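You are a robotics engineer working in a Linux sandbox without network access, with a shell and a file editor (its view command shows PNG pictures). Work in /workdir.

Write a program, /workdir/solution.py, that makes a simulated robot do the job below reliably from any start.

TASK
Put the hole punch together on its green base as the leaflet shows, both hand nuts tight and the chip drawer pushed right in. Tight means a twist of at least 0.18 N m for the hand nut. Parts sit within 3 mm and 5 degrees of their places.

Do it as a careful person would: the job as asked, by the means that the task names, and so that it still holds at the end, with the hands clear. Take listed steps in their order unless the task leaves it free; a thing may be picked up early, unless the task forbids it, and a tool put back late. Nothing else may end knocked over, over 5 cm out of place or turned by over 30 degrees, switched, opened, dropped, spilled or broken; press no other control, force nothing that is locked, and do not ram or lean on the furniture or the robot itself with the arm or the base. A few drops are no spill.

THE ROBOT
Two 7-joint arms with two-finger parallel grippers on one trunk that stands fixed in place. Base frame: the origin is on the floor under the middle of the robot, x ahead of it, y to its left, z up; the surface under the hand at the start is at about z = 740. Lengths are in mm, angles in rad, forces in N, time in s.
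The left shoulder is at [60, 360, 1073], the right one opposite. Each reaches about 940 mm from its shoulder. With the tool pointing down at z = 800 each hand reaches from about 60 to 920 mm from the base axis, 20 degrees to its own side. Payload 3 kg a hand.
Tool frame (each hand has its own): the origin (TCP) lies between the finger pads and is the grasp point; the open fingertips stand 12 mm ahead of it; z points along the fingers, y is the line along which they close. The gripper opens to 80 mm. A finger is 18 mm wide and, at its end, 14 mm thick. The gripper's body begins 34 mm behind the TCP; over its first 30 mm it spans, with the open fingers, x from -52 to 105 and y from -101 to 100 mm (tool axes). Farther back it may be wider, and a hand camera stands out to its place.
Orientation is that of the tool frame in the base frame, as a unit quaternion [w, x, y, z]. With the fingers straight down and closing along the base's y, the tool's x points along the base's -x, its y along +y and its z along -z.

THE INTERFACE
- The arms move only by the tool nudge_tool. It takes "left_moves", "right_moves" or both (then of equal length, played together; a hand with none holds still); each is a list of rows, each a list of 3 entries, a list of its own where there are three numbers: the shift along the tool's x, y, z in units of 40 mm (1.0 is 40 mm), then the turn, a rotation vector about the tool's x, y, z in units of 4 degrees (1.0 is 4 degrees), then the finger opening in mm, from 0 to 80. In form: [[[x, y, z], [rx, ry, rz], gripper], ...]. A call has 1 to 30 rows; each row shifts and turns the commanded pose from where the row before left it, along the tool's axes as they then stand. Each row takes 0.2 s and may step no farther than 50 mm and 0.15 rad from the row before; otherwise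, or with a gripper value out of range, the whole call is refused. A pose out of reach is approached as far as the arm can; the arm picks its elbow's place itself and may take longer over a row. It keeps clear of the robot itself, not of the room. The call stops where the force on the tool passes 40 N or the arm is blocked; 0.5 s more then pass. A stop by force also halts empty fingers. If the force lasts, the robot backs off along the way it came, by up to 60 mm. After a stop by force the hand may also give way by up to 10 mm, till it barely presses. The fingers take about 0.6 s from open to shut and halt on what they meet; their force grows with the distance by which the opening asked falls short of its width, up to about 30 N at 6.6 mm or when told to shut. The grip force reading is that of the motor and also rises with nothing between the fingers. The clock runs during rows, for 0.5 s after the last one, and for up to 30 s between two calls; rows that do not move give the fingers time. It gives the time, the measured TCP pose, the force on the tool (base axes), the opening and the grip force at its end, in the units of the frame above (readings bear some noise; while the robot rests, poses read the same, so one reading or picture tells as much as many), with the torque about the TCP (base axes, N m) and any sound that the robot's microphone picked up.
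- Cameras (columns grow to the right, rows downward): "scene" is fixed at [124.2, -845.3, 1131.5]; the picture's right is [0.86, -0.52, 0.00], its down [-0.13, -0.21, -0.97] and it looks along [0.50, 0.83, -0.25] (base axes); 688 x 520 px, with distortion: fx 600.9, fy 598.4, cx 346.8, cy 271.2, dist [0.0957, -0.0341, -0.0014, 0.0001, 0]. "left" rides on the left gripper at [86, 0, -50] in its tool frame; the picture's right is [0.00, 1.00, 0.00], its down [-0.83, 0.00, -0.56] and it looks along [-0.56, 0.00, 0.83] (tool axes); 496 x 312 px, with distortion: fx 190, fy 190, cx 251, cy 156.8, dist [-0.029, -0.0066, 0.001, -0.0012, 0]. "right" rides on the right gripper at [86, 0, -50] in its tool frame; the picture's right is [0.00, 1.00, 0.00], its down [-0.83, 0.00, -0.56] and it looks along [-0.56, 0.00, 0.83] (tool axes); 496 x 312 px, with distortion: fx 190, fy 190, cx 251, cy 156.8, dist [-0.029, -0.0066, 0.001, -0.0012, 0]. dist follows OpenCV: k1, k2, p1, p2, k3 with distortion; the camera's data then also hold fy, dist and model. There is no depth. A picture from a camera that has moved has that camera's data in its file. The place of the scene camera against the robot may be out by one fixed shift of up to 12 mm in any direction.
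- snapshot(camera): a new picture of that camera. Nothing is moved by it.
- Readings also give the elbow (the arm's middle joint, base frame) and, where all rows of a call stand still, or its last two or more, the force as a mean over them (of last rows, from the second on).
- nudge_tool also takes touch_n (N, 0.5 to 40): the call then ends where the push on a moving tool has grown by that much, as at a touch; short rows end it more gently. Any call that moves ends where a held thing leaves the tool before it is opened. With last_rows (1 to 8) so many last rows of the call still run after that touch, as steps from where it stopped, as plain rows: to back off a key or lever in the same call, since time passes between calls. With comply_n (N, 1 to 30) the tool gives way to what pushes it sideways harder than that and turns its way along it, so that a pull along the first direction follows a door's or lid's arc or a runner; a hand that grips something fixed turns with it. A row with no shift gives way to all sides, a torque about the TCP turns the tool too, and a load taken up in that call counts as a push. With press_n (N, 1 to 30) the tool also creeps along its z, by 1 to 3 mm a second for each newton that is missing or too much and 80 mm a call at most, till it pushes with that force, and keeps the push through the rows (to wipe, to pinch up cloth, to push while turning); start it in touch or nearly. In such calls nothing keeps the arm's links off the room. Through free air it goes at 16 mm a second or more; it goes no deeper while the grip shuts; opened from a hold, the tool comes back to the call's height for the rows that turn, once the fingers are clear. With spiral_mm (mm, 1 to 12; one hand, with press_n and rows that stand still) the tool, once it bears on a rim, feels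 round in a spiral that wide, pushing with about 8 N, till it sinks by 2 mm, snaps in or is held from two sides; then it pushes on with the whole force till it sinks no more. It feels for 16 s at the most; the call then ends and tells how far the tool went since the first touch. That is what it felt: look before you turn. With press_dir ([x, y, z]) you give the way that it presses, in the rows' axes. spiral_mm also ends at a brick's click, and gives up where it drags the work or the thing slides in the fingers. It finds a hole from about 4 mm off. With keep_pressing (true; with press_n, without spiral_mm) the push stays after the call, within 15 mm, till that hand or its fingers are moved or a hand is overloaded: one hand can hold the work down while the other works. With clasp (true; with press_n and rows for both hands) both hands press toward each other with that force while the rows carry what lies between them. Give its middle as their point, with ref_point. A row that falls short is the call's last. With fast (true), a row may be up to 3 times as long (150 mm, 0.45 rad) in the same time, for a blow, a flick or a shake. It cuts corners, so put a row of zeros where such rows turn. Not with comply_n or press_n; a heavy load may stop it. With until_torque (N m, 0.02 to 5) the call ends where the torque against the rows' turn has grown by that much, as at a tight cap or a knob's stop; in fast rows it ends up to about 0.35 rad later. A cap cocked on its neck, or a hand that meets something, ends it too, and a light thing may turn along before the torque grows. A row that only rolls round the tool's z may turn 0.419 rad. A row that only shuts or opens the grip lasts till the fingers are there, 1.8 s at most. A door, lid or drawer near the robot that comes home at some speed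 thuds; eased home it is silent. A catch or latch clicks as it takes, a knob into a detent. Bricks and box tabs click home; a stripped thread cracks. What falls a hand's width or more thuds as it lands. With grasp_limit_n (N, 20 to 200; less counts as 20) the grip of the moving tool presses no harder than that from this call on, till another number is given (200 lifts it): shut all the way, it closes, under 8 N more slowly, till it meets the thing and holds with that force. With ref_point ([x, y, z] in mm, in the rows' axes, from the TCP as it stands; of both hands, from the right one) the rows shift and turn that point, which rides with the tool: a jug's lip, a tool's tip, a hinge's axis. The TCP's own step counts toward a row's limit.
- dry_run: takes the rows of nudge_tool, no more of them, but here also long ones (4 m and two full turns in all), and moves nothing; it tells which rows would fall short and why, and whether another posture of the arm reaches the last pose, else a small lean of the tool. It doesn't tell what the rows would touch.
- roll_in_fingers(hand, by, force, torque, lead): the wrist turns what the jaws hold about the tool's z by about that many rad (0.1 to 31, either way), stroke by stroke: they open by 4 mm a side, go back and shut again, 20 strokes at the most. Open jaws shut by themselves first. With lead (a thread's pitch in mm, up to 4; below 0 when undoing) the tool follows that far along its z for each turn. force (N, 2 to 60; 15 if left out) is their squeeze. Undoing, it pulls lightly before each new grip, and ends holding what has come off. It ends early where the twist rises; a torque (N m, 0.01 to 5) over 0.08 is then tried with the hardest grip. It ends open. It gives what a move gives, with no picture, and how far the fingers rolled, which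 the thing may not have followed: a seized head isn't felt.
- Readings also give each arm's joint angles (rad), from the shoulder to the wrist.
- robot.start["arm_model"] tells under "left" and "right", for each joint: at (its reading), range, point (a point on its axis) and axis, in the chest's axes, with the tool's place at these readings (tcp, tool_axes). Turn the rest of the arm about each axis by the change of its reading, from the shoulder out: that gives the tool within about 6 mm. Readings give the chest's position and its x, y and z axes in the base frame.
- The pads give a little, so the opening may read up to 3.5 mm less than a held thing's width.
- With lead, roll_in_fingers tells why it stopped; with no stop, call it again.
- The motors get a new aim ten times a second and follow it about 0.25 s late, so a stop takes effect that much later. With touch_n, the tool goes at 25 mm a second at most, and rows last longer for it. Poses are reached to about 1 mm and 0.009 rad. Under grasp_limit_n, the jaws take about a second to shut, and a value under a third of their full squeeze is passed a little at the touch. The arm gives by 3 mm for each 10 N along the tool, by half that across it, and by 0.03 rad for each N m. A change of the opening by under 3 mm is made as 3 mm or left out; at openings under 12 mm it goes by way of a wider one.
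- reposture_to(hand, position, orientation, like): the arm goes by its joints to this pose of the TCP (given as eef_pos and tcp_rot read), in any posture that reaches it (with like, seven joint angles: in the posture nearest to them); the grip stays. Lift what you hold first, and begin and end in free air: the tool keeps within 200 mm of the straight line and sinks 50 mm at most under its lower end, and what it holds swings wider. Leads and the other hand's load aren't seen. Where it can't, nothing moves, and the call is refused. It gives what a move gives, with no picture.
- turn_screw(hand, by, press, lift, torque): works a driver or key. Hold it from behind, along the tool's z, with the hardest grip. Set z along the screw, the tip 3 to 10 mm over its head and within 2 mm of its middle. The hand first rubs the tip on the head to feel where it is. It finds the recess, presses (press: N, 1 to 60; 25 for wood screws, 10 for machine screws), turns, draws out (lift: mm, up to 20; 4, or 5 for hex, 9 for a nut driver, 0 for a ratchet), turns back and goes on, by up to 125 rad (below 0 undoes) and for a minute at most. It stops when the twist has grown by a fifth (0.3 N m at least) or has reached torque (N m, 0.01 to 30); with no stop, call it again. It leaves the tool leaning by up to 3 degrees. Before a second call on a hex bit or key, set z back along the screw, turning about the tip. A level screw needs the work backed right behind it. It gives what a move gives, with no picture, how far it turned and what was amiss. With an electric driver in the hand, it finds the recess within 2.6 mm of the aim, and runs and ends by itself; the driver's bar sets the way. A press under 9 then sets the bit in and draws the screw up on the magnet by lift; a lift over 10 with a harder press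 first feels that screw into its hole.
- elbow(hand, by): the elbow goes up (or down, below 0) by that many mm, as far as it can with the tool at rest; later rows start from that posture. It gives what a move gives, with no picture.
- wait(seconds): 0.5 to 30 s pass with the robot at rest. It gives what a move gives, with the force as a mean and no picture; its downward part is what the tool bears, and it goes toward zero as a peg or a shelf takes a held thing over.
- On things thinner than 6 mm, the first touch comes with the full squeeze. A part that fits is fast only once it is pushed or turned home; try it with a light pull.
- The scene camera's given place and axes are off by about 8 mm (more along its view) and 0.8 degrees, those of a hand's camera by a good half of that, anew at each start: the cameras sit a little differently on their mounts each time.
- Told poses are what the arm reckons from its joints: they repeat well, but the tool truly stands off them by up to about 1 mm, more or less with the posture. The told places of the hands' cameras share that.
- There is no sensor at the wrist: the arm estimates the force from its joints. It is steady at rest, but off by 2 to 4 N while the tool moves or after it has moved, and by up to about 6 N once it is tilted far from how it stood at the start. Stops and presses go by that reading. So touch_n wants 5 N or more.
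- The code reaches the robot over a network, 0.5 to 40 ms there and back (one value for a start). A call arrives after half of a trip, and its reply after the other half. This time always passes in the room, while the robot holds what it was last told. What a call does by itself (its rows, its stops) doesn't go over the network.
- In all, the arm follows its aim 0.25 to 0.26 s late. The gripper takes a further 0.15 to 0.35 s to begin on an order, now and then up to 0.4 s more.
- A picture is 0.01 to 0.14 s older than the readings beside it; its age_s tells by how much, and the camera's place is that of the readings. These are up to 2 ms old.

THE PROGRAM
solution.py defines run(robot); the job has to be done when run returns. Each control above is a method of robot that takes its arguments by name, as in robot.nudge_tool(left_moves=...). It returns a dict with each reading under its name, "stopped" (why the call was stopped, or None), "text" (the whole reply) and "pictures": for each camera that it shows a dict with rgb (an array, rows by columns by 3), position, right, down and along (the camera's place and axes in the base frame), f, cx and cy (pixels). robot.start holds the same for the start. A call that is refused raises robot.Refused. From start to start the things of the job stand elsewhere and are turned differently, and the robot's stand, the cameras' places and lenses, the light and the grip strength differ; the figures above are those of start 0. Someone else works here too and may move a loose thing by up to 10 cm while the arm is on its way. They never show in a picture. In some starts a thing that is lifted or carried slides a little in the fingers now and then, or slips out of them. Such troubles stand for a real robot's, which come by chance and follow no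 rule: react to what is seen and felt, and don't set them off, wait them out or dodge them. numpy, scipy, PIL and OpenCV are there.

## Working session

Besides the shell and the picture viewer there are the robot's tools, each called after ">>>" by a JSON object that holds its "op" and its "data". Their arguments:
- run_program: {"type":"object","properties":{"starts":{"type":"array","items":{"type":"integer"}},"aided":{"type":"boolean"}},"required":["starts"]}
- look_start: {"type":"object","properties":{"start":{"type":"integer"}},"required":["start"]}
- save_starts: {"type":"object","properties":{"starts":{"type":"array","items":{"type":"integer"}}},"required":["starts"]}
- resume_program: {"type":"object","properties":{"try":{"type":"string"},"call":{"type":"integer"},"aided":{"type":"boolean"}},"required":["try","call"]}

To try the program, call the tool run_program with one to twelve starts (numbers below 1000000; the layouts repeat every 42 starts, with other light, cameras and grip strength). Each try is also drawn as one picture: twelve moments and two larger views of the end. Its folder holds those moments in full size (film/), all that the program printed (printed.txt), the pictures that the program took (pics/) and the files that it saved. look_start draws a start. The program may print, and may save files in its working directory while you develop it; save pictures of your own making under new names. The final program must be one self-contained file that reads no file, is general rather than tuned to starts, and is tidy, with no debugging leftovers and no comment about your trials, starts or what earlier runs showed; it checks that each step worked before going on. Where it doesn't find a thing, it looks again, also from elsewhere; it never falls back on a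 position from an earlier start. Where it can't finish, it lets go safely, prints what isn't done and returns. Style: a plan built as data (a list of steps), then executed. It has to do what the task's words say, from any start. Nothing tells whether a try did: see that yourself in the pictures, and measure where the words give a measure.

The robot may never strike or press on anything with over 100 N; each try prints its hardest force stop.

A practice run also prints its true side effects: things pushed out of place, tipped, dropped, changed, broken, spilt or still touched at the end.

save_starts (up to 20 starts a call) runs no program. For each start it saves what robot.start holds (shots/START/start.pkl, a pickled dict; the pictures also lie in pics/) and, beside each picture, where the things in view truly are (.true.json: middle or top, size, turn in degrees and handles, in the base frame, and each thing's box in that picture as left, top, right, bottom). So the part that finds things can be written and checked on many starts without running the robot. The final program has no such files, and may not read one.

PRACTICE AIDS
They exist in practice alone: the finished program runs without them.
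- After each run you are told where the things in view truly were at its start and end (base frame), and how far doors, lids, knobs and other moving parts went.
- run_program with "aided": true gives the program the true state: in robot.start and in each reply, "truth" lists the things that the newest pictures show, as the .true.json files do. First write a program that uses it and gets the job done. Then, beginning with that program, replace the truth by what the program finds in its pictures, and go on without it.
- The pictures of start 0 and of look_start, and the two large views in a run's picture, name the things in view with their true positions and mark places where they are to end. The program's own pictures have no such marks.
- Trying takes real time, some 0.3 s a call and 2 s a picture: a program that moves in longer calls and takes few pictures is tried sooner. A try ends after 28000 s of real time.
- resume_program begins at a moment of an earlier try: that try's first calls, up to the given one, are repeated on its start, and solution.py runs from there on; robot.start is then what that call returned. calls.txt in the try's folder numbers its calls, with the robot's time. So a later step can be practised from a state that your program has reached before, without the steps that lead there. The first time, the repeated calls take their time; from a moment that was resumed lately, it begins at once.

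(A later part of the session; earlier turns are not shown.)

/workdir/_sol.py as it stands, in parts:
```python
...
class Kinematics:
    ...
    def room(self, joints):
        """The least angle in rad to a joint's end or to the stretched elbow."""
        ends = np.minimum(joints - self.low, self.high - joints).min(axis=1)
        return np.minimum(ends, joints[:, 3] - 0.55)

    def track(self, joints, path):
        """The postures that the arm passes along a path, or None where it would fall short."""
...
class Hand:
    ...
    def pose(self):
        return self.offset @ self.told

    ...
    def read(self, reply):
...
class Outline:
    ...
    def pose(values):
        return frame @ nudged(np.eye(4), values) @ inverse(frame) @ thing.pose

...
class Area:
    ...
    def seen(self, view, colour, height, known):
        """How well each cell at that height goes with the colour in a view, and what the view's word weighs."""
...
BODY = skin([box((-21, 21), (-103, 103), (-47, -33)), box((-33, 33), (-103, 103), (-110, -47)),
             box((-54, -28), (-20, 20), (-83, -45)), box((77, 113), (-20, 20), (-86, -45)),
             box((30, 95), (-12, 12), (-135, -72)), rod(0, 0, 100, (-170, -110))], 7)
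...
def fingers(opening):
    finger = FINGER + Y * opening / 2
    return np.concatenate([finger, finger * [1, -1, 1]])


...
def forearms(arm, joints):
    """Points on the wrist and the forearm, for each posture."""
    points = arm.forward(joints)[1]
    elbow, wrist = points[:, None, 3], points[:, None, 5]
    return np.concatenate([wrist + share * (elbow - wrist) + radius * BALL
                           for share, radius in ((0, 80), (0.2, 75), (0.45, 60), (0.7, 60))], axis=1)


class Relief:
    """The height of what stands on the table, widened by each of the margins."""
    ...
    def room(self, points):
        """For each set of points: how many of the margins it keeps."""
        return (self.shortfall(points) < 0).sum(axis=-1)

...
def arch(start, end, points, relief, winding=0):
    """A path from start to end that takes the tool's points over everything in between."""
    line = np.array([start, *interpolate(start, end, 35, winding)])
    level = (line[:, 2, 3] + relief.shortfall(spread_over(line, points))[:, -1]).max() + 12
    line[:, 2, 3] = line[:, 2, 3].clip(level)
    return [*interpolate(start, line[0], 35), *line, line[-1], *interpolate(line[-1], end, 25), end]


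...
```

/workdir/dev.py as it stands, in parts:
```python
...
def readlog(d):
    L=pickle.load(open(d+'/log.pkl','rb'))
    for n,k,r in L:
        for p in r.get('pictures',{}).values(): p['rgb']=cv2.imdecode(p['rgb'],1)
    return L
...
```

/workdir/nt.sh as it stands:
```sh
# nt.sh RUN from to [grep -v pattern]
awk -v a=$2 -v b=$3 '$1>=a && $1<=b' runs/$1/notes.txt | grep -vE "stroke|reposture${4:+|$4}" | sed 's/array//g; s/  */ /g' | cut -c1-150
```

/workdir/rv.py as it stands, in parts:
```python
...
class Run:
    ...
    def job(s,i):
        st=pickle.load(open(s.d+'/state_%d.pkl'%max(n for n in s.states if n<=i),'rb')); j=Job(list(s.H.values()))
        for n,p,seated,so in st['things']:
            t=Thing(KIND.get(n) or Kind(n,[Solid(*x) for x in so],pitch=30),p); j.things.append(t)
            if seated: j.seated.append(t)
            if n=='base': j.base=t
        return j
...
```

```bash
cd /workdir; sh nt.sh 039_start152 0 70 "correction|  off" | cut -c1-200 | head -70; cat look.py; cat rv.py; cat pl.py
```

```text
0 STEP find the base and the parts
34 base [580. 0.1 740. ] -89.98890318467393 0.5322881539952434
34 found board 1 (0,) (([ 580., -215., 754.]), 0.21)
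34 found die plate 1 (0, 8) (([573., 218., 751.]), 0.38)
34 found guide block 1 (0, 8) (([486., 267., 783.]), 0.31)
34 found slat rest 1 (0,) (([558., 253., 744.]), 0.26)
34 found press bar 1 (0, 8) (([662., 15., 759.]), 0.22)
34 found chip drawer 1 (0, 8) (([ 603., -365., 748.]), 0.51)
34 found hand nut 2 (0, 8) (([ 793., -271., 748.]), 0.37) (([ 602., -261., 756.]), 0.15)
34 found spacer 2 (0, 8, 16) (([ 514., -261., 758.]), 0.24) (([ 558., -261., 759.]), 0.22)
34 found spring 4 (0, 8) (([727., -47., 753.]), 0.62) (([ 702., -370., 753.]), 0.55) (([ 497., -362., 753.]), 0.53) (([ 400., -165., 753.]), 0.52)
34 found pin 4 (0, 8) (([ 672., -105., 745.]), 0.35) (([ 725., -190., 745.]), 0.36) (([ 430., -241., 745.]), 0.28) (([506., 61., 745.]), 0.23)
34 STEP lay the die plate over the studs
34 MOVE die plate drag left [573.4 218.5 751. ] -> [591.5 177.3 748. ] w 44 56.0 56.0 cost 2 0 0
36 refit die plate 0.48 [573.1 218.8 751. ] [-0.2 0.3 0. ] tilt 0
38 at grip [0.2 0.3 1. ] 
39 width 44.0 [-0.1 -0.5 1.5]
45 refit die plate 0.48 [590.5 177.9 747. ] [-0.7 0.5 -4.1] tilt 12
45 look_around [590.5 177.9 747. ]
51 refit guide block 0.23 [486.1 267.3 782.8] [ 0.1 -0.2 0.1] tilt 0
51 refit press bar 0.11 [662.2 15.3 759. ] [-0. -0.2 0.1] tilt 0
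51 refit pin 0.24 [505.8 60.6 745.3] [-0.7 -0.9 0.1] tilt 84
51 sits die plate 0.00 [580.3 0. 770.6] [ 0.2 -0.1 -0.4] tilt 0
51 found die plate 1 (0, 8) (([591., 177., 747.]), 0.31)
51 look_around [591. 177.3 747.4]
57 refit guide block 0.21 [486.3 267.4 782.7] [ 0.2 0.1 -0.1] tilt 0
57 refit press bar 0.10 [662.2 15.4 758.9] [ 0. 0.1 -0. ] tilt 0
57 refit pin 0.23 [505.8 61.1 745.3] [ 0.1 0.5 -0. ] tilt 84
57 sits die plate 0.00 [580.2 0.2 770.4] [ 0.1 0.1 -0.6] tilt 0
57 found die plate 1 (0, 8) (([591., 177., 748.]), 0.3)
57 found die plate 1 (28, 34, 57)
57 look_for die plate
import sys,os,dev,numpy as np,cv2
if os.path.exists('v/a.png'): os.remove('v/a.png')
ims=[]
for a in sys.argv[1:]:
    if a in 'zf': mode=a; continue
    if '_' in a: L=dev.readlog('runs/'+a); continue
    i=int(a)
    while L[i][0]!='snapshot': i-=1
    n,k,r=L[i]; p=r['pictures'][k['camera']]['rgb']
    if mode=='z': p=cv2.resize(p[90:230,181:321],None,fx=2.5,fy=2.5,interpolation=cv2.INTER_CUBIC)
    else: p=p.copy()
    cv2.putText(p,str(i),(4,16),0,.6,(255,0,255),2); ims.append(p)
dev.tile(ims,4 if mode=='z' else 3,'v/a.png')
from vis import *
import re,os
globals().update({k:v for k,v in S.__dict__.items() if k[0]!='_'})
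class Run:
    def __init__(s,name,cal=True):
        s.d='runs/'+name; s.L=dev.readlog(s.d); r=R(); r.start=s.L[0][2]
        for side in SIDES:
            if side not in r.start['pictures']: r.start['pictures'][side]=next(x[2]['pictures'][x[1]['camera']] for x in s.L if x[0]=='snapshot')
        s.H={k:Hand(r,k) for k in SIDES}
        for k,c in pickle.load(open(s.d+'/cal.pkl','rb')).items(): s.H[k].offset,s.H[k].mount,s.H[k].table_tint=c
        s.states=sorted(int(f[6:-4]) for f in os.listdir(s.d) if f.startswith('state_'))
        s.notes=[(int(l.split()[0]),l) for l in open(s.d+'/notes.txt') if l[0].isdigit()]
        if int(name[:3])<=31 and cal:
            for h in s.H.values(): h.offset,h.mount=np.eye(4),h.told_mount
            s.base=calibrate(s.job(34).base,[s.view(i) for i in range(3,35) if s.L[i][0]=='snapshot'])
    def view(s,i):
        while s.L[i][0]!='snapshot': i-=1
        c=s.L[i][1]['camera']; h=s.H[c]
        h.read(next(x[2] for x in s.L[i::-1] if c+'_width' in x[2]))
        return View(s.L[i][2]['pictures'][c],h)
    def job(s,i):
        st=pickle.load(open(s.d+'/state_%d.pkl'%max(n for n in s.states if n<=i),'rb')); j=Job(list(s.H.values()))
        for n,p,seated,so in st['things']:
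            t=Thing(KIND.get(n) or Kind(n,[Solid(*x) for x in so],pitch=30),p); j.things.append(t)
            if seated: j.seated.append(t)
            if n=='base': j.base=t
        return j
    def true(s,i): return s.L[i][2].get('truth',[])
    def hovers(s,kind):
        out=[]
        for (n,l),(m,k) in zip(s.notes,s.notes[1:]):
            if 'MOVE '+kind in l:
                m=next(m for m,k in s.notes if m>n and 'refit' in k)
                p=np.array(re.search(r'\[(.*?)\]',l)[1].split(),float); j=s.job(n)
                t=min([t for t in j.things if t.kind.name==kind],key=lambda t:np.linalg.norm(t.middle-p)); out.append((m,t,j.without(t)))
        return out
    def held(s,kind):
        """(call, estimated middle, truth) at each line-up's end"""
        out=[]; cur=None
        for (n,l),(m,k) in zip(s.notes,s.notes[1:]):
            if 'MOVE' in l: cur=l
            if 'TRUE' in l and 'insert' in k and 'MOVE '+kind in cur:
                a,b=re.findall(r'\[(.*?)\]',l)[:2]; out.append((n,np.array(b.split(),float),np.array(a.split(','),float),float(l.split()[-1])))
        return out
from vis import *
globals().update({k:v for k,v in S.__dict__.items() if k[0]!='_'})
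def one(s):
    L=dev.readlog(glob.glob(f'runs/*_start{4200+s}')[0]); r=R(); r.start=L[0][2]; B=Bench([Hand(r,k) for k in SIDES])
    B.things=scene(s); B.base=b=B.things[0]; out=[]; t0=time.time()
    for t in B.things:
        if t.kind.name=='clutter': t.kind=Kind('tray',[box(*np.outer(np.maximum(t.kind.solids[0].half[:2]*2-i,10),[-.5,.5]),(0,h)) for i,h in ((6,8),(44,33))],pitch=30)
    def do(t,w,fits,tag=''):
        B.things.remove(t); B.things.append(Thing(t.kind,w.goal))
        if fits: B.seated.append(B.things[-1]); B.things[-1].pose=min(B.seats(FITTING[t.kind]),key=lambda x:np.linalg.norm((x-w.goal)[:2,3]))
        if not fits or cost_of(w)>6: out.append('%s%s%s(%.0f+%.0f+%.0f)'%(tag,'' if fits else '%s%d '%(w.hold.use[0].upper(),w.hold.width),t.kind.name[:3],w.hold.cost,w.take.cost,w.give.cost))
    for step in PLAN:
        if step.action=='tighten':
            for t in [t for t in B.seated if t.kind is NUT]: B.enter_seated(t,NUT,shift(z=-7)@t.pose)
        if step.action=='make_room':
            for t in B.loose(NUT,SPRING,PIN,BAR,DRAWER):
                w=B.early_move(t)
                if w: do(t,w,False,'e')
        for tries in range(12 if step.kind else 0):
            if not B.free_seats(step) or not B.loose(step.kind): break
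            m=B.next_move(step)
            if m: do(*m); continue
            t=B.loose(step.kind)[0]; B.things.remove(t)
            pickle.dump(([(k.kind.name,k.pose,k.kind.solids) for k in [t]+B.things]),open(f'v/stuck_{s}_{len(out)}.pkl','wb'))
            out.append('STUCK %s %s'%(t.kind.name,np.round(apply(inverse(b.pose),t.middle)))); B.things.append(Thing(t.kind,B.free_seats(step)[0])); B.seated.append(B.things[-1])
    print(s,'%.0fs'%(time.time()-t0),*out,sep='; ',flush=True)
if __name__=='__main__':
    from multiprocessing import Pool
    cv2.setNumThreads(1)
    Pool(2).map(one,[int(a) for a in sys.argv[1:]] or range(42),1)
```

```bash
cd /workdir; cat > gl.py <<'EOF'
from rv import *
import sys
np.set_printoptions(precision=1,suppress=True,linewidth=200)
cases=[]
for d in sorted(glob.glob('runs/039_*')):
    r=Run(d[5:]); prev=''
    for n,l in r.notes:
        if any(k in l for k in('refit','correction','  off','travel True')): continue
        if 'MOVE' in l: mv=l
        if 'reposture' in l and ('  width' in prev or 'get rid' in prev):
            side=l.split()[2]; h=r.H[side]
            h.read(next(x[2] for x in r.L[n::-1] if side+'_width' in x[2])); p0,j0=h.pose.copy(),h.joints.copy()
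            m=next((i for i in range(n,n+4) if r.L[i][0]=='reposture_to'),None)
            if m and not r.L[m][2]['stopped']:
                h.read(r.L[m+1][2]); cases.append((d[-3:],n,mv.split()[2],side,p0,j0,h.pose.copy(),h.joints.copy(),h.arm,r.job(n).things))
        prev=l
pickle.dump([c[:8]+(c[8].__dict__,[(t.kind.name,t.pose,[(s.pose,s.half,s.round,s.colour) for s in t.kind.solids]) for t in c[9]]) for c in cases],open('v/gl.pkl','wb'))
print(cases[0][8].low,cases[0][8].high)
for s,n,k,side,p0,j0,p1,j1,arm,things in cases:
    relief=Relief(things); pts=np.r_[BODY,fingers(20)]; out=[]
    for w in (0,1,-1):
        path=arch(p0,p1,pts,relief,w); ps=arm.track(j0,path)
        out.append('-' if ps is None else '%s room %.2f fa %d/%d'%(ps[-1],arm.room(ps[-1:])[0],relief.room(forearms(arm,ps)).min(),relief.room(forearms(arm,ps))[-1]))
    print(s,n,k,side,j0,j1,out)
EOF
export OMP_NUM_THREADS=1 OPENBLAS_NUM_THREADS=1; python gl.py
```

```text
Traceback (most recent call last):
  File "/workdir/gl.py", line 14, in <module>
    if m and not r.L[m][2]['stopped']:
                 ~~~~~~~~~^^^^^^^^^^^
KeyError: 'stopped'
```

```bash
cd /workdir; cat rec.py; sed -i "s/if m and not r.L\[m\]\[2\]\['stopped'\]:/if m and not r.L[m][2].get('stopped','x'):/" gl.py; export OMP_NUM_THREADS=1 OPENBLAS_NUM_THREADS=1; python gl.py
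```

```text
import pickle as _pk, time as _tm, traceback as _tb
np.set_printoptions(precision=1,suppress=True,linewidth=200,legacy='1.25')
_NF=[]; _R=[]
def note(*a):
    if not _NF: _NF.append(open('notes.txt','w'))
    print('%d'%(len(_R[0].log)-1) if _R else '',*a,file=_NF[0],flush=True)
_NAMES={'spacer':'brass spacer','spring':'return spring','pin':'punch pin'}
def truth(hand,kind,pose,goal):
    if not _R: return
    T=[t for n,k,r in _R[0].log[-2:] for t in r.get('truth',[]) if t['name']==_NAMES.get(kind.name,kind.name)]
    m=apply(pose,kind.middle)
    if T:
        t=min(T[::-1],key=lambda t:np.linalg.norm(t['centre']-m)); note('  TRUE',t['centre'],'est',m,'yaw',t['yaw'],'tilt',t['tilt'])
class _Rec:
    def __init__(s,r): s.r=r; s.start=r.start; s.Refused=r.Refused; s.log=[('start',{},s._pack(r.start))]; s.t=_tm.time()
    def _pack(s,r):
        r=dict(r)
        if 'pictures' in r: r['pictures']={c:{**p,'rgb':cv2.imencode('.png',p['rgb'])[1]} for c,p in r['pictures'].items()}
        return r
    def __getattr__(s,n):
        def f(**k):
            t=_tm.time()
            try: r=getattr(s.r,n)(**k)
            except s.Refused as e: note('REFUSED',n,str(e)[:200]); s.log.append((n,k,{'refused':str(e)})); raise
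            s.log.append((n,k,{**s._pack(r),'real':_tm.time()-t}))
            x=[l for l in r['text'].split('\n') if 'sound' in l or 'hear' in l]
            if x: note('SOUND',*x)
            return r
        return f
_J=[]
_init=Job.__init__
def _jinit(s,*a): _init(s,*a); _J.append(s)
Job.__init__=_jinit
_run=run
def run(robot):
    r=_Rec(robot); _R.append(r)
    try: _run(r)
    except Exception: note(_tb.format_exc()); print('CRASH')
    finally:
        _pk.dump(r.log,open('log.pkl','wb'))
        if _J: _pk.dump({h.side:(h.offset,h.mount,h.table_tint) for h in _J[0].hands},open('cal.pkl','wb'))
        note('END real %.0f s, in calls %.0f s'%(_tm.time()-r.t,sum(l[2].get('real',0) for l in r.log)))
_KINDS={k.name:k for k in STOCK}; _KINDS['base']=BASE
def dump_state(job,number):
    st=dict(number=number,cal={h.side:(h.offset,h.mount,h.table_tint,h.opening) for h in job.hands},
      things=[(t.kind.name,t.pose,t in job.seated,None if t.kind.name in _KINDS else [(s.pose,s.half,s.round,s.colour) for s in t.kind.solids]) for t in job.things])
    _pk.dump(st,open('state_%d.pkl'%(len(_R[0].log)-1),'wb'))
def load_state(job):
    if '_STATE' not in globals(): return 0
    import base64; st=_pk.loads(base64.b64decode(_STATE))
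    for h in job.hands:
        h.offset,h.mount,h.table_tint,h.opening=st['cal'][h.side]; h.read(h.robot.start)
    for n,p,seated,so in st['things']:
        t=Thing(_KINDS.get(n) or Kind(n,[Solid(*s) for s in so],pitch=30),p); job.things.append(t)
        if seated: job.seated.append(t)
        if n=='base': job.base=t
    return st['number']
_hinit=Hand.__init__
def _h2(s,robot,side):
    if side not in robot.start['pictures']: robot.start['pictures'][side]=robot.r.snapshot(camera=side)['pictures'][side]
    _hinit(s,robot,side)
Hand.__init__=_h2
[-2.9 -1.7 -2.9  0.1 -2.9 -0.6 -3.6] [2.9 1.7 2.9 3.  2.9 3.1 2.1]
143 70 spacer left [ 0.4  1.   0.6  1.4 -0.6  0.9 -0.5] [ 0.3  0.6  0.   2.  -0.   0.6 -2.8] ['[-0.5  0.8  0.8  1.9 -0.8  0.8 -2.3] room 0.94 fa 5/5', '-', '-']
143 380 spring left [-0.1  0.5  0.4  2.2 -0.4  0.5  0.6] [ 0.6  0.4  0.   2.3 -0.   0.4 -3. ] ['-', '-', '[-0.4  0.8  1.   2.2 -1.1  0.7 -2.3] room 0.80 fa 5/5']
143 417 pin right [ 0.6  0.3  0.   2.6 -2.3  0.7 -0.2] [ 0.6  0.7  0.1  1.9 -0.  -0.  -0.1] ['[ 0.2  0.8  0.4  1.8 -1.   0.1  0.7] room 0.69 fa 5/5', '-', '-']
143 518 pin left [ 1.   0.3 -0.1  2.6 -1.9  0.6 -0.4] [-0.   0.5  0.2  2.1  1.   0.7 -2.2] ['-', '-', '-']
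144 95 pin right [ 0.7  0.6 -0.4  2.1  0.4  0.6 -1.3] [ 0.8  0.5  0.   2.2 -0.   0.4  1.3] ['[ 1.5  0.7 -0.6  2.1  0.8  0.6  0.8] room 0.90 fa 5/5', '-', '-']
144 417 pin left [ 0.6  0.4  0.4  2.5 -1.4  1.  -0.3] [ 0.2  0.4  0.3  2.1  1.   0.5 -1.9] ['[-0.6  0.8  1.   2.2 -0.2  0.3 -1.1] room 0.82 fa 5/5', '-', '-']
144 442 pin right [ 1.   0.4 -0.1  2.4 -1.4  0.6 -0.6] [ 0.3  0.5  0.3  2.1  1.2  0.6 -2.1] ['[-0.5  0.9  1.   2.2 -0.1  0.2 -1.3] room 0.79 fa 5/5', '-', '-']
145 95 spring left [ 0.2  1.   0.6  1.4 -0.6  0.9 -0.8] [ 0.8  0.6  0.   2.  -0.   0.5 -3. ] ['[-0.   0.9  0.9  1.9 -1.   0.8 -2.4] room 0.78 fa 5/5', '-', '-']
146 84 pin left [ 0.   0.8  0.2  1.5 -0.3  0.8  0.2] [ 0.7  0.6  0.   2.1 -0.   0.5 -2.3] ['[-0.   0.8  0.8  2.  -0.9  0.7 -1.8] room 0.94 fa 5/5', '-', '-']
146 99 pin left [ 0.2  0.6  0.   2.  -0.   0.6  1.6] [ 0.6  0.5  0.   2.3 -0.   0.4 -1.5] ['-', '-', '[-0.1  0.6  0.6  2.2 -0.8  0.5 -1. ] room 0.82 fa 5/5']
146 481 pin right [ 1.   0.4  0.1  2.4 -1.1  0.9 -0.4] [ 0.   0.8  0.6  1.8  0.7  0.2 -1.5] ['[-0.2  1.   0.9  1.8 -0.2  0.2 -0.9] room 0.74 fa 5/5', '-', '-']
147 135 pin right [-0.4  0.9  0.5  1.6 -0.5  0.8 -2.1] [ 0.9  0.3  0.   2.6 -0.   0.2 -1.2] ['[ 0.3  0.4  0.5  2.6 -0.7  0.3 -0.7] room 0.45 fa 5/5', '-', '-']
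147 414 pin right [-0.7  0.5  0.6  2.4  0.5  1.   0.5] [ 0.2  0.4  0.3  2.1  1.   0.5 -1.9] ['[-0.4  0.6  0.9  2.2  0.2  0.3 -1.4] room 0.83 fa 5/5', '-', '-']
147 435 pin left [ 0.8  0.4  0.3  2.3 -0.7  1.  -0.3] [0.3 0.3 0.1 2.6 1.6 0.5 0.5] ['-', '[-0.9  0.8  1.   2.7  0.1 -0.   1.5] room 0.32 fa 5/5', '-']
147 470 pin right [ 1.1  0.4 -0.1  2.4 -0.7  0.8 -0.5] [ 0.4  0.3  0.   2.3  2.   0.5 -2.5] ['-', '-', '-']
147 492 pin left [ 0.8  1.1  0.5  1.1 -0.4  1.5  0.2] [ 0.2  0.5  0.2  2.1  1.5  0.8 -2.4] ['[-0.7  1.2  1.2  2.2 -0.2  0.2 -1.3] room 0.54 fa 5/5', '-', '-']
148 88 pin right [ 0.4  0.9  0.   1.4 -0.   0.8  0.6] [ 0.7  0.4  0.   2.4 -0.   0.3 -2.4] ['-', '[ 0.   0.6  0.6  2.4 -0.8  0.4 -1.8] room 0.68 fa 5/5', '-']
148 303 spring right [-0.   0.7 -0.   1.7  0.   0.7  1.5] [ 0.7  0.7  0.   1.7 -0.   0.7 -2.4] ['-', '[ 0.   0.9  0.8  1.6 -0.8  0.9 -2. ] room 0.80 fa 5/5', '-']
148 431 pin right [ 1.   0.4 -0.1  2.4 -1.9  0.7 -0.4] [ 0.2  0.7  0.6  2.   0.4  0.1 -1.1] ['[-0.1  0.8  0.8  2.  -0.6  0.1 -0.3] room 0.71 fa 5/5', '-', '-']
148 451 pin left [ 0.8  0.4  0.5  2.4 -1.7  1.  -0.4] [ 0.2  0.4  0.2  2.2  1.   0.6 -2. ] ['-', '-', '-']
149 387 pin left [ 0.9  0.5 -0.1  2.2 -1.8  0.5 -0.6] [ 0.5  0.4  0.2  2.2  1.9  0.3 -2.3] ['[-0.4  0.8  0.7  2.  -2.3 -0.1  1.4] room 0.45 fa 5/5', '-', '-']
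149 413 pin right [ 1.   0.5  0.1  2.2 -1.1  0.9 -0.6] [ 0.3  0.5  0.3  2.1  1.2  0.5 -2.1] ['[-0.5  0.9  1.   2.2 -0.   0.2 -1.3] room 0.79 fa 5/5', '-', '-']
150 42 die left [ 0.   0.4  0.   2.5 -0.  -0.  -3.1] [0.1 0.4 0.2 2.2 0.4 0.4 1.6] ['-', '[ 0.9  0.5 -0.5  2.2  0.9  0.6  1.2] room 0.86 fa 5/5', '-']
151 74 spacer right [ 0.1  0.4  0.   2.4 -0.   0.4  1.4] [ 0.4  0.6  0.   1.9 -0.   0.6 -3. ] ['-', '[-0.4  0.8  0.8  1.9 -0.8  0.8 -2.5] room 0.92 fa 5/5', '-']
151 159 hand right [-0.3  1.1  0.6  1.2 -0.5  1.4 -2.6] [ 0.6  0.8  0.   1.6 -0.   0.8 -3.1] ['[-0.   1.   0.8  1.5 -0.8  1.  -2.7] room 0.75 fa 5/5', '-', '-']
```

```bash
cd /workdir; ls runs/039_start152 | head -30; cat stuck.py | head -40; python look.py 039_start152 f 20 22 28 36 45 47 49 51
```

```text
cal.pkl
calls.txt
film
film.png
log.pkl
notes.txt
pics
printed.txt
solution.py
state_0.pkl
state_175.pkl
state_295.pkl
state_34.pkl
state_45.pkl
state_51.pkl
state_57.pkl
from vis import *
globals().update({k:v for k,v in S.__dict__.items() if k[0]!='_'})
def loadk(f): return [Thing(KIND.get(n) or Kind(n,so,pitch=30),p) for n,p,so in pickle.load(open(f,'rb'))]
def top(K,t,r,sc,label):
    h=Relief(K).tops[...,0]; own=Relief([t]).tops[...,0]
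    im=cv2.applyColorMap(np.uint8(np.sqrt(h.clip(0,120)/120)*255),cv2.COLORMAP_VIRIDIS)[...,::-1].copy(); im[own>0]=(255,80,80)
    c=(t.middle[:2]-Relief.LOW).astype(int); im=cv2.getRectSubPix(im,(2*r,2*r),(float(c[1]),float(c[0])))[::-1,::-1]
    im=cv2.resize(im,None,fx=sc,fy=sc,interpolation=cv2.INTER_AREA); cv2.putText(im,label,(2,12),0,.45,(255,255,255)); return im
if __name__=='__main__':
    ims=[]; names=sys.argv[3:]
    for f in sorted(glob.glob('v/stuck_*'),key=lambda f:int(f.split('_')[1])):
        K=loadk(f)
        if K[0].kind.name.split()[0] in names: ims.append(top(K[1:],K[0],int(sys.argv[1]),float(sys.argv[2]),f[8:-4]))
    dev.tile(ims,1400//(ims[0].shape[1]+2),'v/a.png')
```

View /workdir/v/a.png

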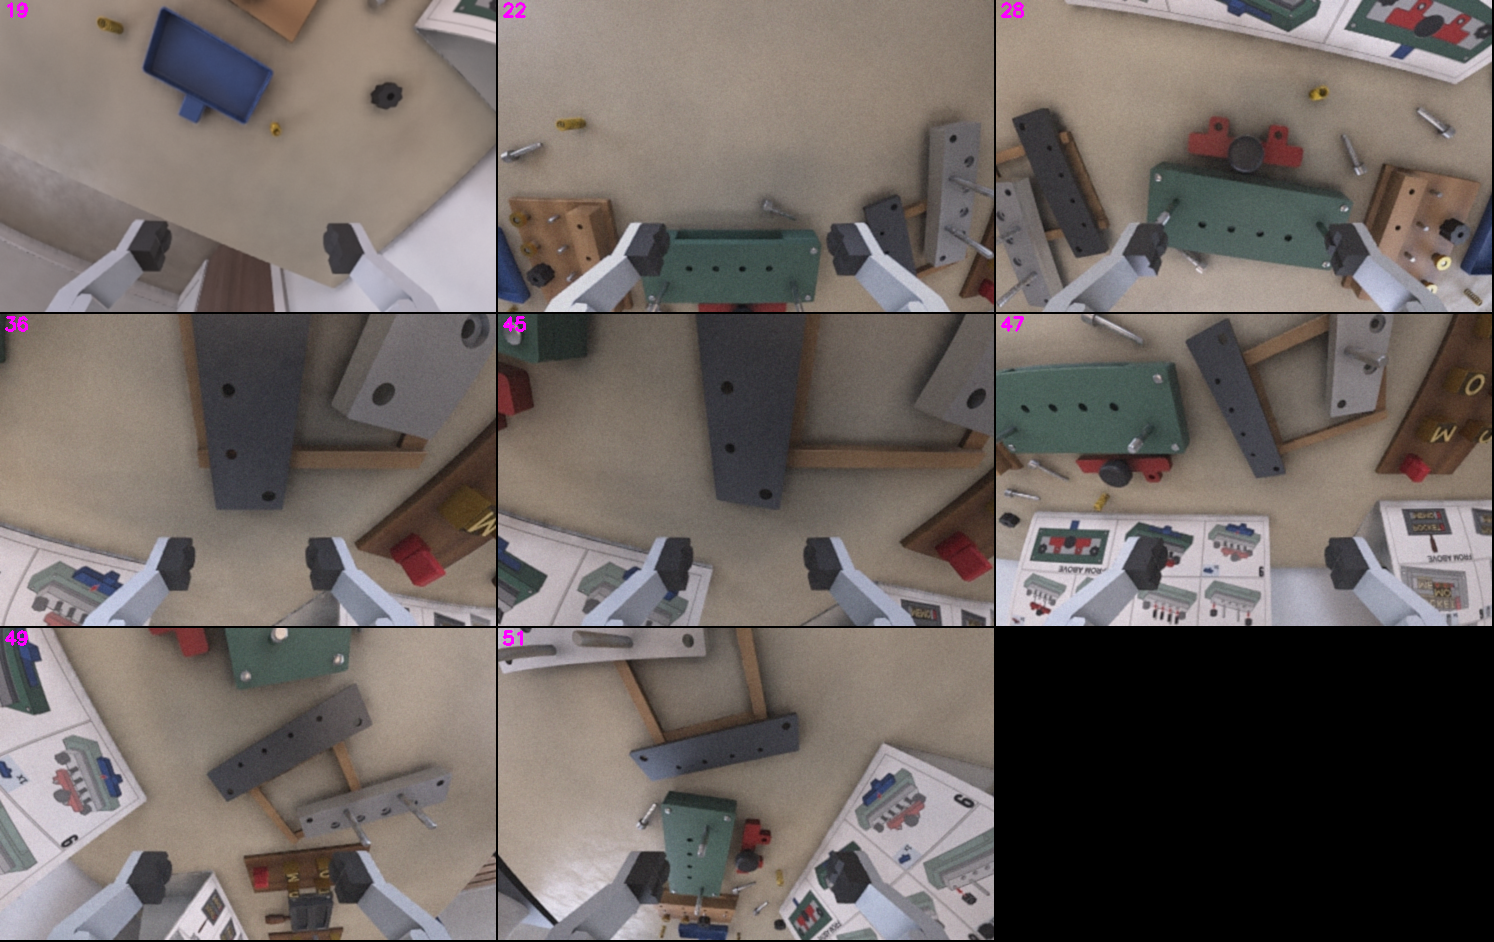

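```bash
cd /workdir; export OMP_NUM_THREADS=1 OPENBLAS_NUM_THREADS=1; sed -e 's/for step in PLAN:/for step in PLAN[:3]+PLAN[4:5]:/' pl.py > pl2.py; time python pl2.py 2>&1 | grep ";.*;" | sort -n
```

```text
1; 3s; D44 die(1+0+0)
4; 4s; D44 die(4+4+0); die(3+4+0)
7; 3s; D44 die(2+1+0)
8; 2s; D44 die(2+0+0)
11; 2s; D44 die(2+0+0)
13; 2s; D44 die(2+1+0)
16; 3s; F44 die(6+1+0)
18; 3s; D44 die(2+1+0)
19; 3s; F44 gui(0+0+0)
21; 2s; D44 die(2+0+0)
24; 2s; die(4+7+0)
26; 3s; D44 die(2+0+0)
27; 1s; F44 gui(0+0+0)
30; 3s; D44 die(2+1+0)
31; 2s; F44 die(4+1+0)
34; 1s; D44 gui(0+1+1)
38; 3s; D44 die(2+1+0)
39; 3s; D44 die(2+1+0)
real	0m41.543s
user	1m18.900s
sys	0m1.529s
```

```bash
cd /workdir; for f in $(grep -l " drag " runs/03*/notes.txt); do echo $f; grep -A7 " drag " $f | grep -v "at grip\|width\|travel True" | cut -c1-150 | head -8; done
```

```text
runs/031_start1/notes.txt
34 MOVE die plate drag left [708.7 246.5 751. ] -> [708.4 271.5 748. ] w 44 56.0 56.0 cost 1 0 0
36   refit die plate 0.50 [708.2 246.8 751.1] [-0.5  0.3  0.1] tilt 0
45   refit die plate 0.46 [707.7 270.8 751.1] [-0.3 -0.3 -0.2] tilt 0
45   TRUE [708.0, 271.0, 751.0] est [707.7 270.8 751.1] yaw 1.0 tilt 0
45 MOVE die plate fit left [707.7 270.8 751.1] -> [680.1  99.5 768. ] w 44 56.0 56.0 cost 2 0 0
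47   refit die plate 0.30 [708.3 270.5 751.1] [ 0.5 -0.3 -0.1] tilt 0
runs/033_start1/notes.txt
34 MOVE die plate drag left [708.5 247.  751. ] -> [708.1 272.  748. ] w 44 56.0 56.0 cost 1 0 0
36   refit die plate 0.49 [708.6 247.3 751.1] [0.2 0.4 0.1] tilt 0
45   refit die plate 0.45 [708.7 272.1 751.1] [-0.3  0.3 -0.2] tilt 0
45   TRUE [709.0, 272.0, 751.0] est [708.7 272.1 751.1] yaw 1.0 tilt 0
45 MOVE die plate fit left [708.7 272.1 751.1] -> [680.1  99.8 768. ] w 44 56.0 56.0 cost 2 0 0
47   refit die plate 0.30 [709.1 271.7 751.1] [ 0.4 -0.4 -0. ] tilt 0
runs/033_start4/notes.txt
34 MOVE die plate drag left [747.4  97.7 750.7] -> [687.4  96.8 747.8] w 44 56.0 56.0 cost 2 0 0
36   refit die plate 0.48 [747.   98.1 751. ] [-0.5  0.4  0.2] tilt 0
45   refit die plate 0.41 [687.5  97.4 751.1] [ 0.4 -0.3  1. ] tilt 0
45   TRUE [688.0, 97.0, 751.0] est [687.5  97.4 751.1] yaw 1.0 tilt 0
45 MOVE die plate fit left [687.5  97.4 751.1] -> [730.1 -50.  768. ] w 44 56.0 56.0 cost 2 0 0
47   refit die plate 0.53 [687.7  97.7 750.9] [ 0.1  0.3 -0.1] tilt 0
runs/033_start7/notes.txt
34 MOVE die plate drag left [631.7 366.6 750.8] -> [624.3 342.7 747.8] w 44 52.0 56.0 cost 2 1 0
36   refit die plate 0.35 [631.6 366.5 751. ] [-0.1 -0.   0.2] tilt 0
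45   refit die plate 0.35 [624.1 343.  751. ] [-0.5  0.2 -1.5] tilt 0
45   TRUE [624.0, 343.0, 751.0] est [624.1 343.  751. ] yaw -17.0 tilt 0
45 MOVE die plate fit left [624.1 343.  751. ] -> [630. 150. 768.] w 44 56.0 56.0 cost 0 0 0
47   refit die plate 0.38 [624.6 342.9 751. ] [ 0.5 -0.1 -0. ] tilt 0
runs/033_start8/notes.txt
34 MOVE die plate drag left [630.5 192.4 750.8] -> [690.5 190.8 747.8] w 44 56.0 56.0 cost 2 0 0
36   refit die plate 0.45 [630.4 192.7 751. ] [-0.   0.3  0.3] tilt 0
45   refit die plate 0.38 [690.5 191.6 751.1] [ 0.4 -0.5 -0.3] tilt 0
45   TRUE [690.0, 192.0, 751.0] est [690.5 191.6 751.1] yaw -2.0 tilt 0
45 MOVE die plate fit left [690.5 191.6 751.1] -> [630.5  49.6 768. ] w 44 56.0 56.0 cost 2 0 0
47   refit die plate 0.38 [690.6 191.7 751. ] [ 0.1  0.1 -0. ] tilt 0
runs/034_start137/notes.txt
34 MOVE die plate drag left [624.5 197.6 750.9] -> [565.4 187.3 747.9] w 44 56.0 56.0 cost 2 0 0
36   refit die plate 0.22 [624.5 197.5 751.1] [ 0.  -0.1  0.3] tilt 0
45   refit die plate 0.28 [565.5 187.3 751.1] [-0.5 -0.1 -0.5] tilt 0
45   TRUE [566.0, 187.0, 751.0] est [565.5 187.3 751.1] yaw 10.0 tilt 0
45 MOVE die plate fit left [565.5 187.3 751.1] -> [630.2  50.3 768. ] w 44 56.0 56.0 cost 2 0 0
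47   refit die plate 0.33 [565.9 187.6 751.1] [ 0.4  0.3 -0. ] tilt 0
runs/034_start139/notes.txt
34 MOVE die plate drag left [617.8 186.3 751.1] -> [615.1 161.4 748.1] w 44 52.0 56.0 cost 2 1 0
37   refit die plate 0.31 [617.9 186.3 751. ] [ 0.1  0.  -0.2] tilt 0
46   refit die plate 0.35 [615.7 161.7 751. ] [ 0.2 -0.1 -0.6] tilt 0
46   TRUE [616.0, 162.0, 751.0] est [615.7 161.7 751. ] yaw -6.0 tilt 0
46 MOVE die plate fit left [615.7 161.7 751. ] -> [630.2  -0.  768. ] w 44 56.0 56.0 cost 1 0 0
49   refit die plate 0.36 [615.8 161.6 751.1] [ 0.1 -0.1  0.1] tilt 0
runs/039_start144/notes.txt
34 MOVE die plate drag left [558.4 222.5 751. ] -> [618.4 221.3 748. ] w 44 52.0 56.0 cost 2 1 0
36   refit die plate 0.30 [558.2 222.9 751.1] [-0.2  0.3  0.1] tilt 0
45   refit die plate 0.27 [618.4 221.4 751.1] [ 0.   0.4 -0.2] tilt 0
45 MOVE die plate fit left [618.4 221.4 751.1] -> [580.   49.8 768. ] w 44 52.0 56.0 cost 2 1 0
47   refit die plate 0.26 [618.7 221.4 751. ] [ 0.2 -0.  -0.1] tilt 0
runs/039_start147/notes.txt
34 MOVE die plate drag left [561.5 143.3 750.8] -> [621.3 138.3 747.8] w 44 56.0 56.0 cost 2 0 0
36   refit die plate 0.57 [561.8 143.4 751.1] [0.3 0.2 0.3] tilt 0
45   refit die plate 0.47 [621.1 139.  751.1] [-0.3  0.3 -0.6] tilt 0
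45 MOVE die plate fit left [621.1 139.  751.1] -> [579.9 -50.4 768. ] w 44 56.0 56.0 cost 2 0 0
47   refit die plate 0.45 [621.2 138.3 751. ] [ 0.2 -0.6 -0. ] tilt 0
runs/039_start152/notes.txt
34 MOVE die plate drag left [573.4 218.5 751. ] -> [591.5 177.3 748. ] w 44 56.0 56.0 cost 2 0 0
36   refit die plate 0.48 [573.1 218.8 751. ] [-0.2  0.3  0. ] tilt 0
45   refit die plate 0.48 [590.5 177.9 747. ] [-0.7  0.5 -4.1] tilt 12
45 look_around [590.5 177.9 747. ]
51   refit guide block 0.23 [486.1 267.3 782.8] [ 0.1 -0.2  0.1] tilt 0
51   refit press bar 0.11 [662.2  15.3 759. ] [-0.  -0.2  0.1] tilt 0
```

```bash
cd /workdir; cat > t1.py <<'EOF'
import dev
for name in ('031_start1','033_start4','033_start7','033_start8','034_start137','034_start139'):
    L=dev.readlog('runs/'+name); seen=[]
    for i,(n,k,r) in enumerate(L[:90]):
        for t in r.get('truth',[]):
            if 'rest' in t['name'] or 'die' in t['name'] and i<47:
                x=(t['name'],tuple(t['centre']),t['yaw'])
                if x not in [s[1] for s in seen]: seen.append((i,x))
    print(name,seen)
EOF
python t1.py
```

```text
031_start1 [(0, ('die plate', (708.0, 247.0, 751.0), 1.0)), (41, ('die plate', (708.0, 271.0, 751.0), 1.0))]
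033_start4 [(0, ('die plate', (747.0, 98.0, 751.0), 1.0)), (40, ('die plate', (748.0, 98.0, 752.0), 1.0)), (41, ('die plate', (688.0, 97.0, 751.0), 1.0))]
033_start7 [(0, ('die plate', (632.0, 366.0, 751.0), -17.0)), (40, ('die plate', (631.0, 367.0, 751.0), -17.0)), (41, ('die plate', (624.0, 343.0, 752.0), -17.0)), (42, ('die plate', (625.0, 343.0, 751.0), -17.0)), (43, ('die plate', (624.0, 343.0, 751.0), -17.0))]
033_start8 [(0, ('die plate', (630.0, 193.0, 751.0), -2.0)), (39, ('die plate', (630.0, 193.0, 751.0), -1.0)), (41, ('die plate', (689.0, 192.0, 751.0), -2.0)), (42, ('die plate', (690.0, 192.0, 751.0), -2.0))]
034_start137 [(0, ('die plate', (624.0, 197.0, 751.0), 10.0)), (39, ('die plate', (625.0, 197.0, 751.0), 10.0)), (40, ('die plate', (624.0, 197.0, 752.0), 10.0)), (41, ('die plate', (566.0, 187.0, 751.0), 10.0))]
034_start139 [(0, ('die plate', (618.0, 186.0, 751.0), -6.0)), (41, ('die plate', (618.0, 186.0, 752.0), -6.0)), (42, ('die plate', (616.0, 162.0, 752.0), -6.0)), (43, ('die plate', (616.0, 162.0, 751.0), -6.0))]
```

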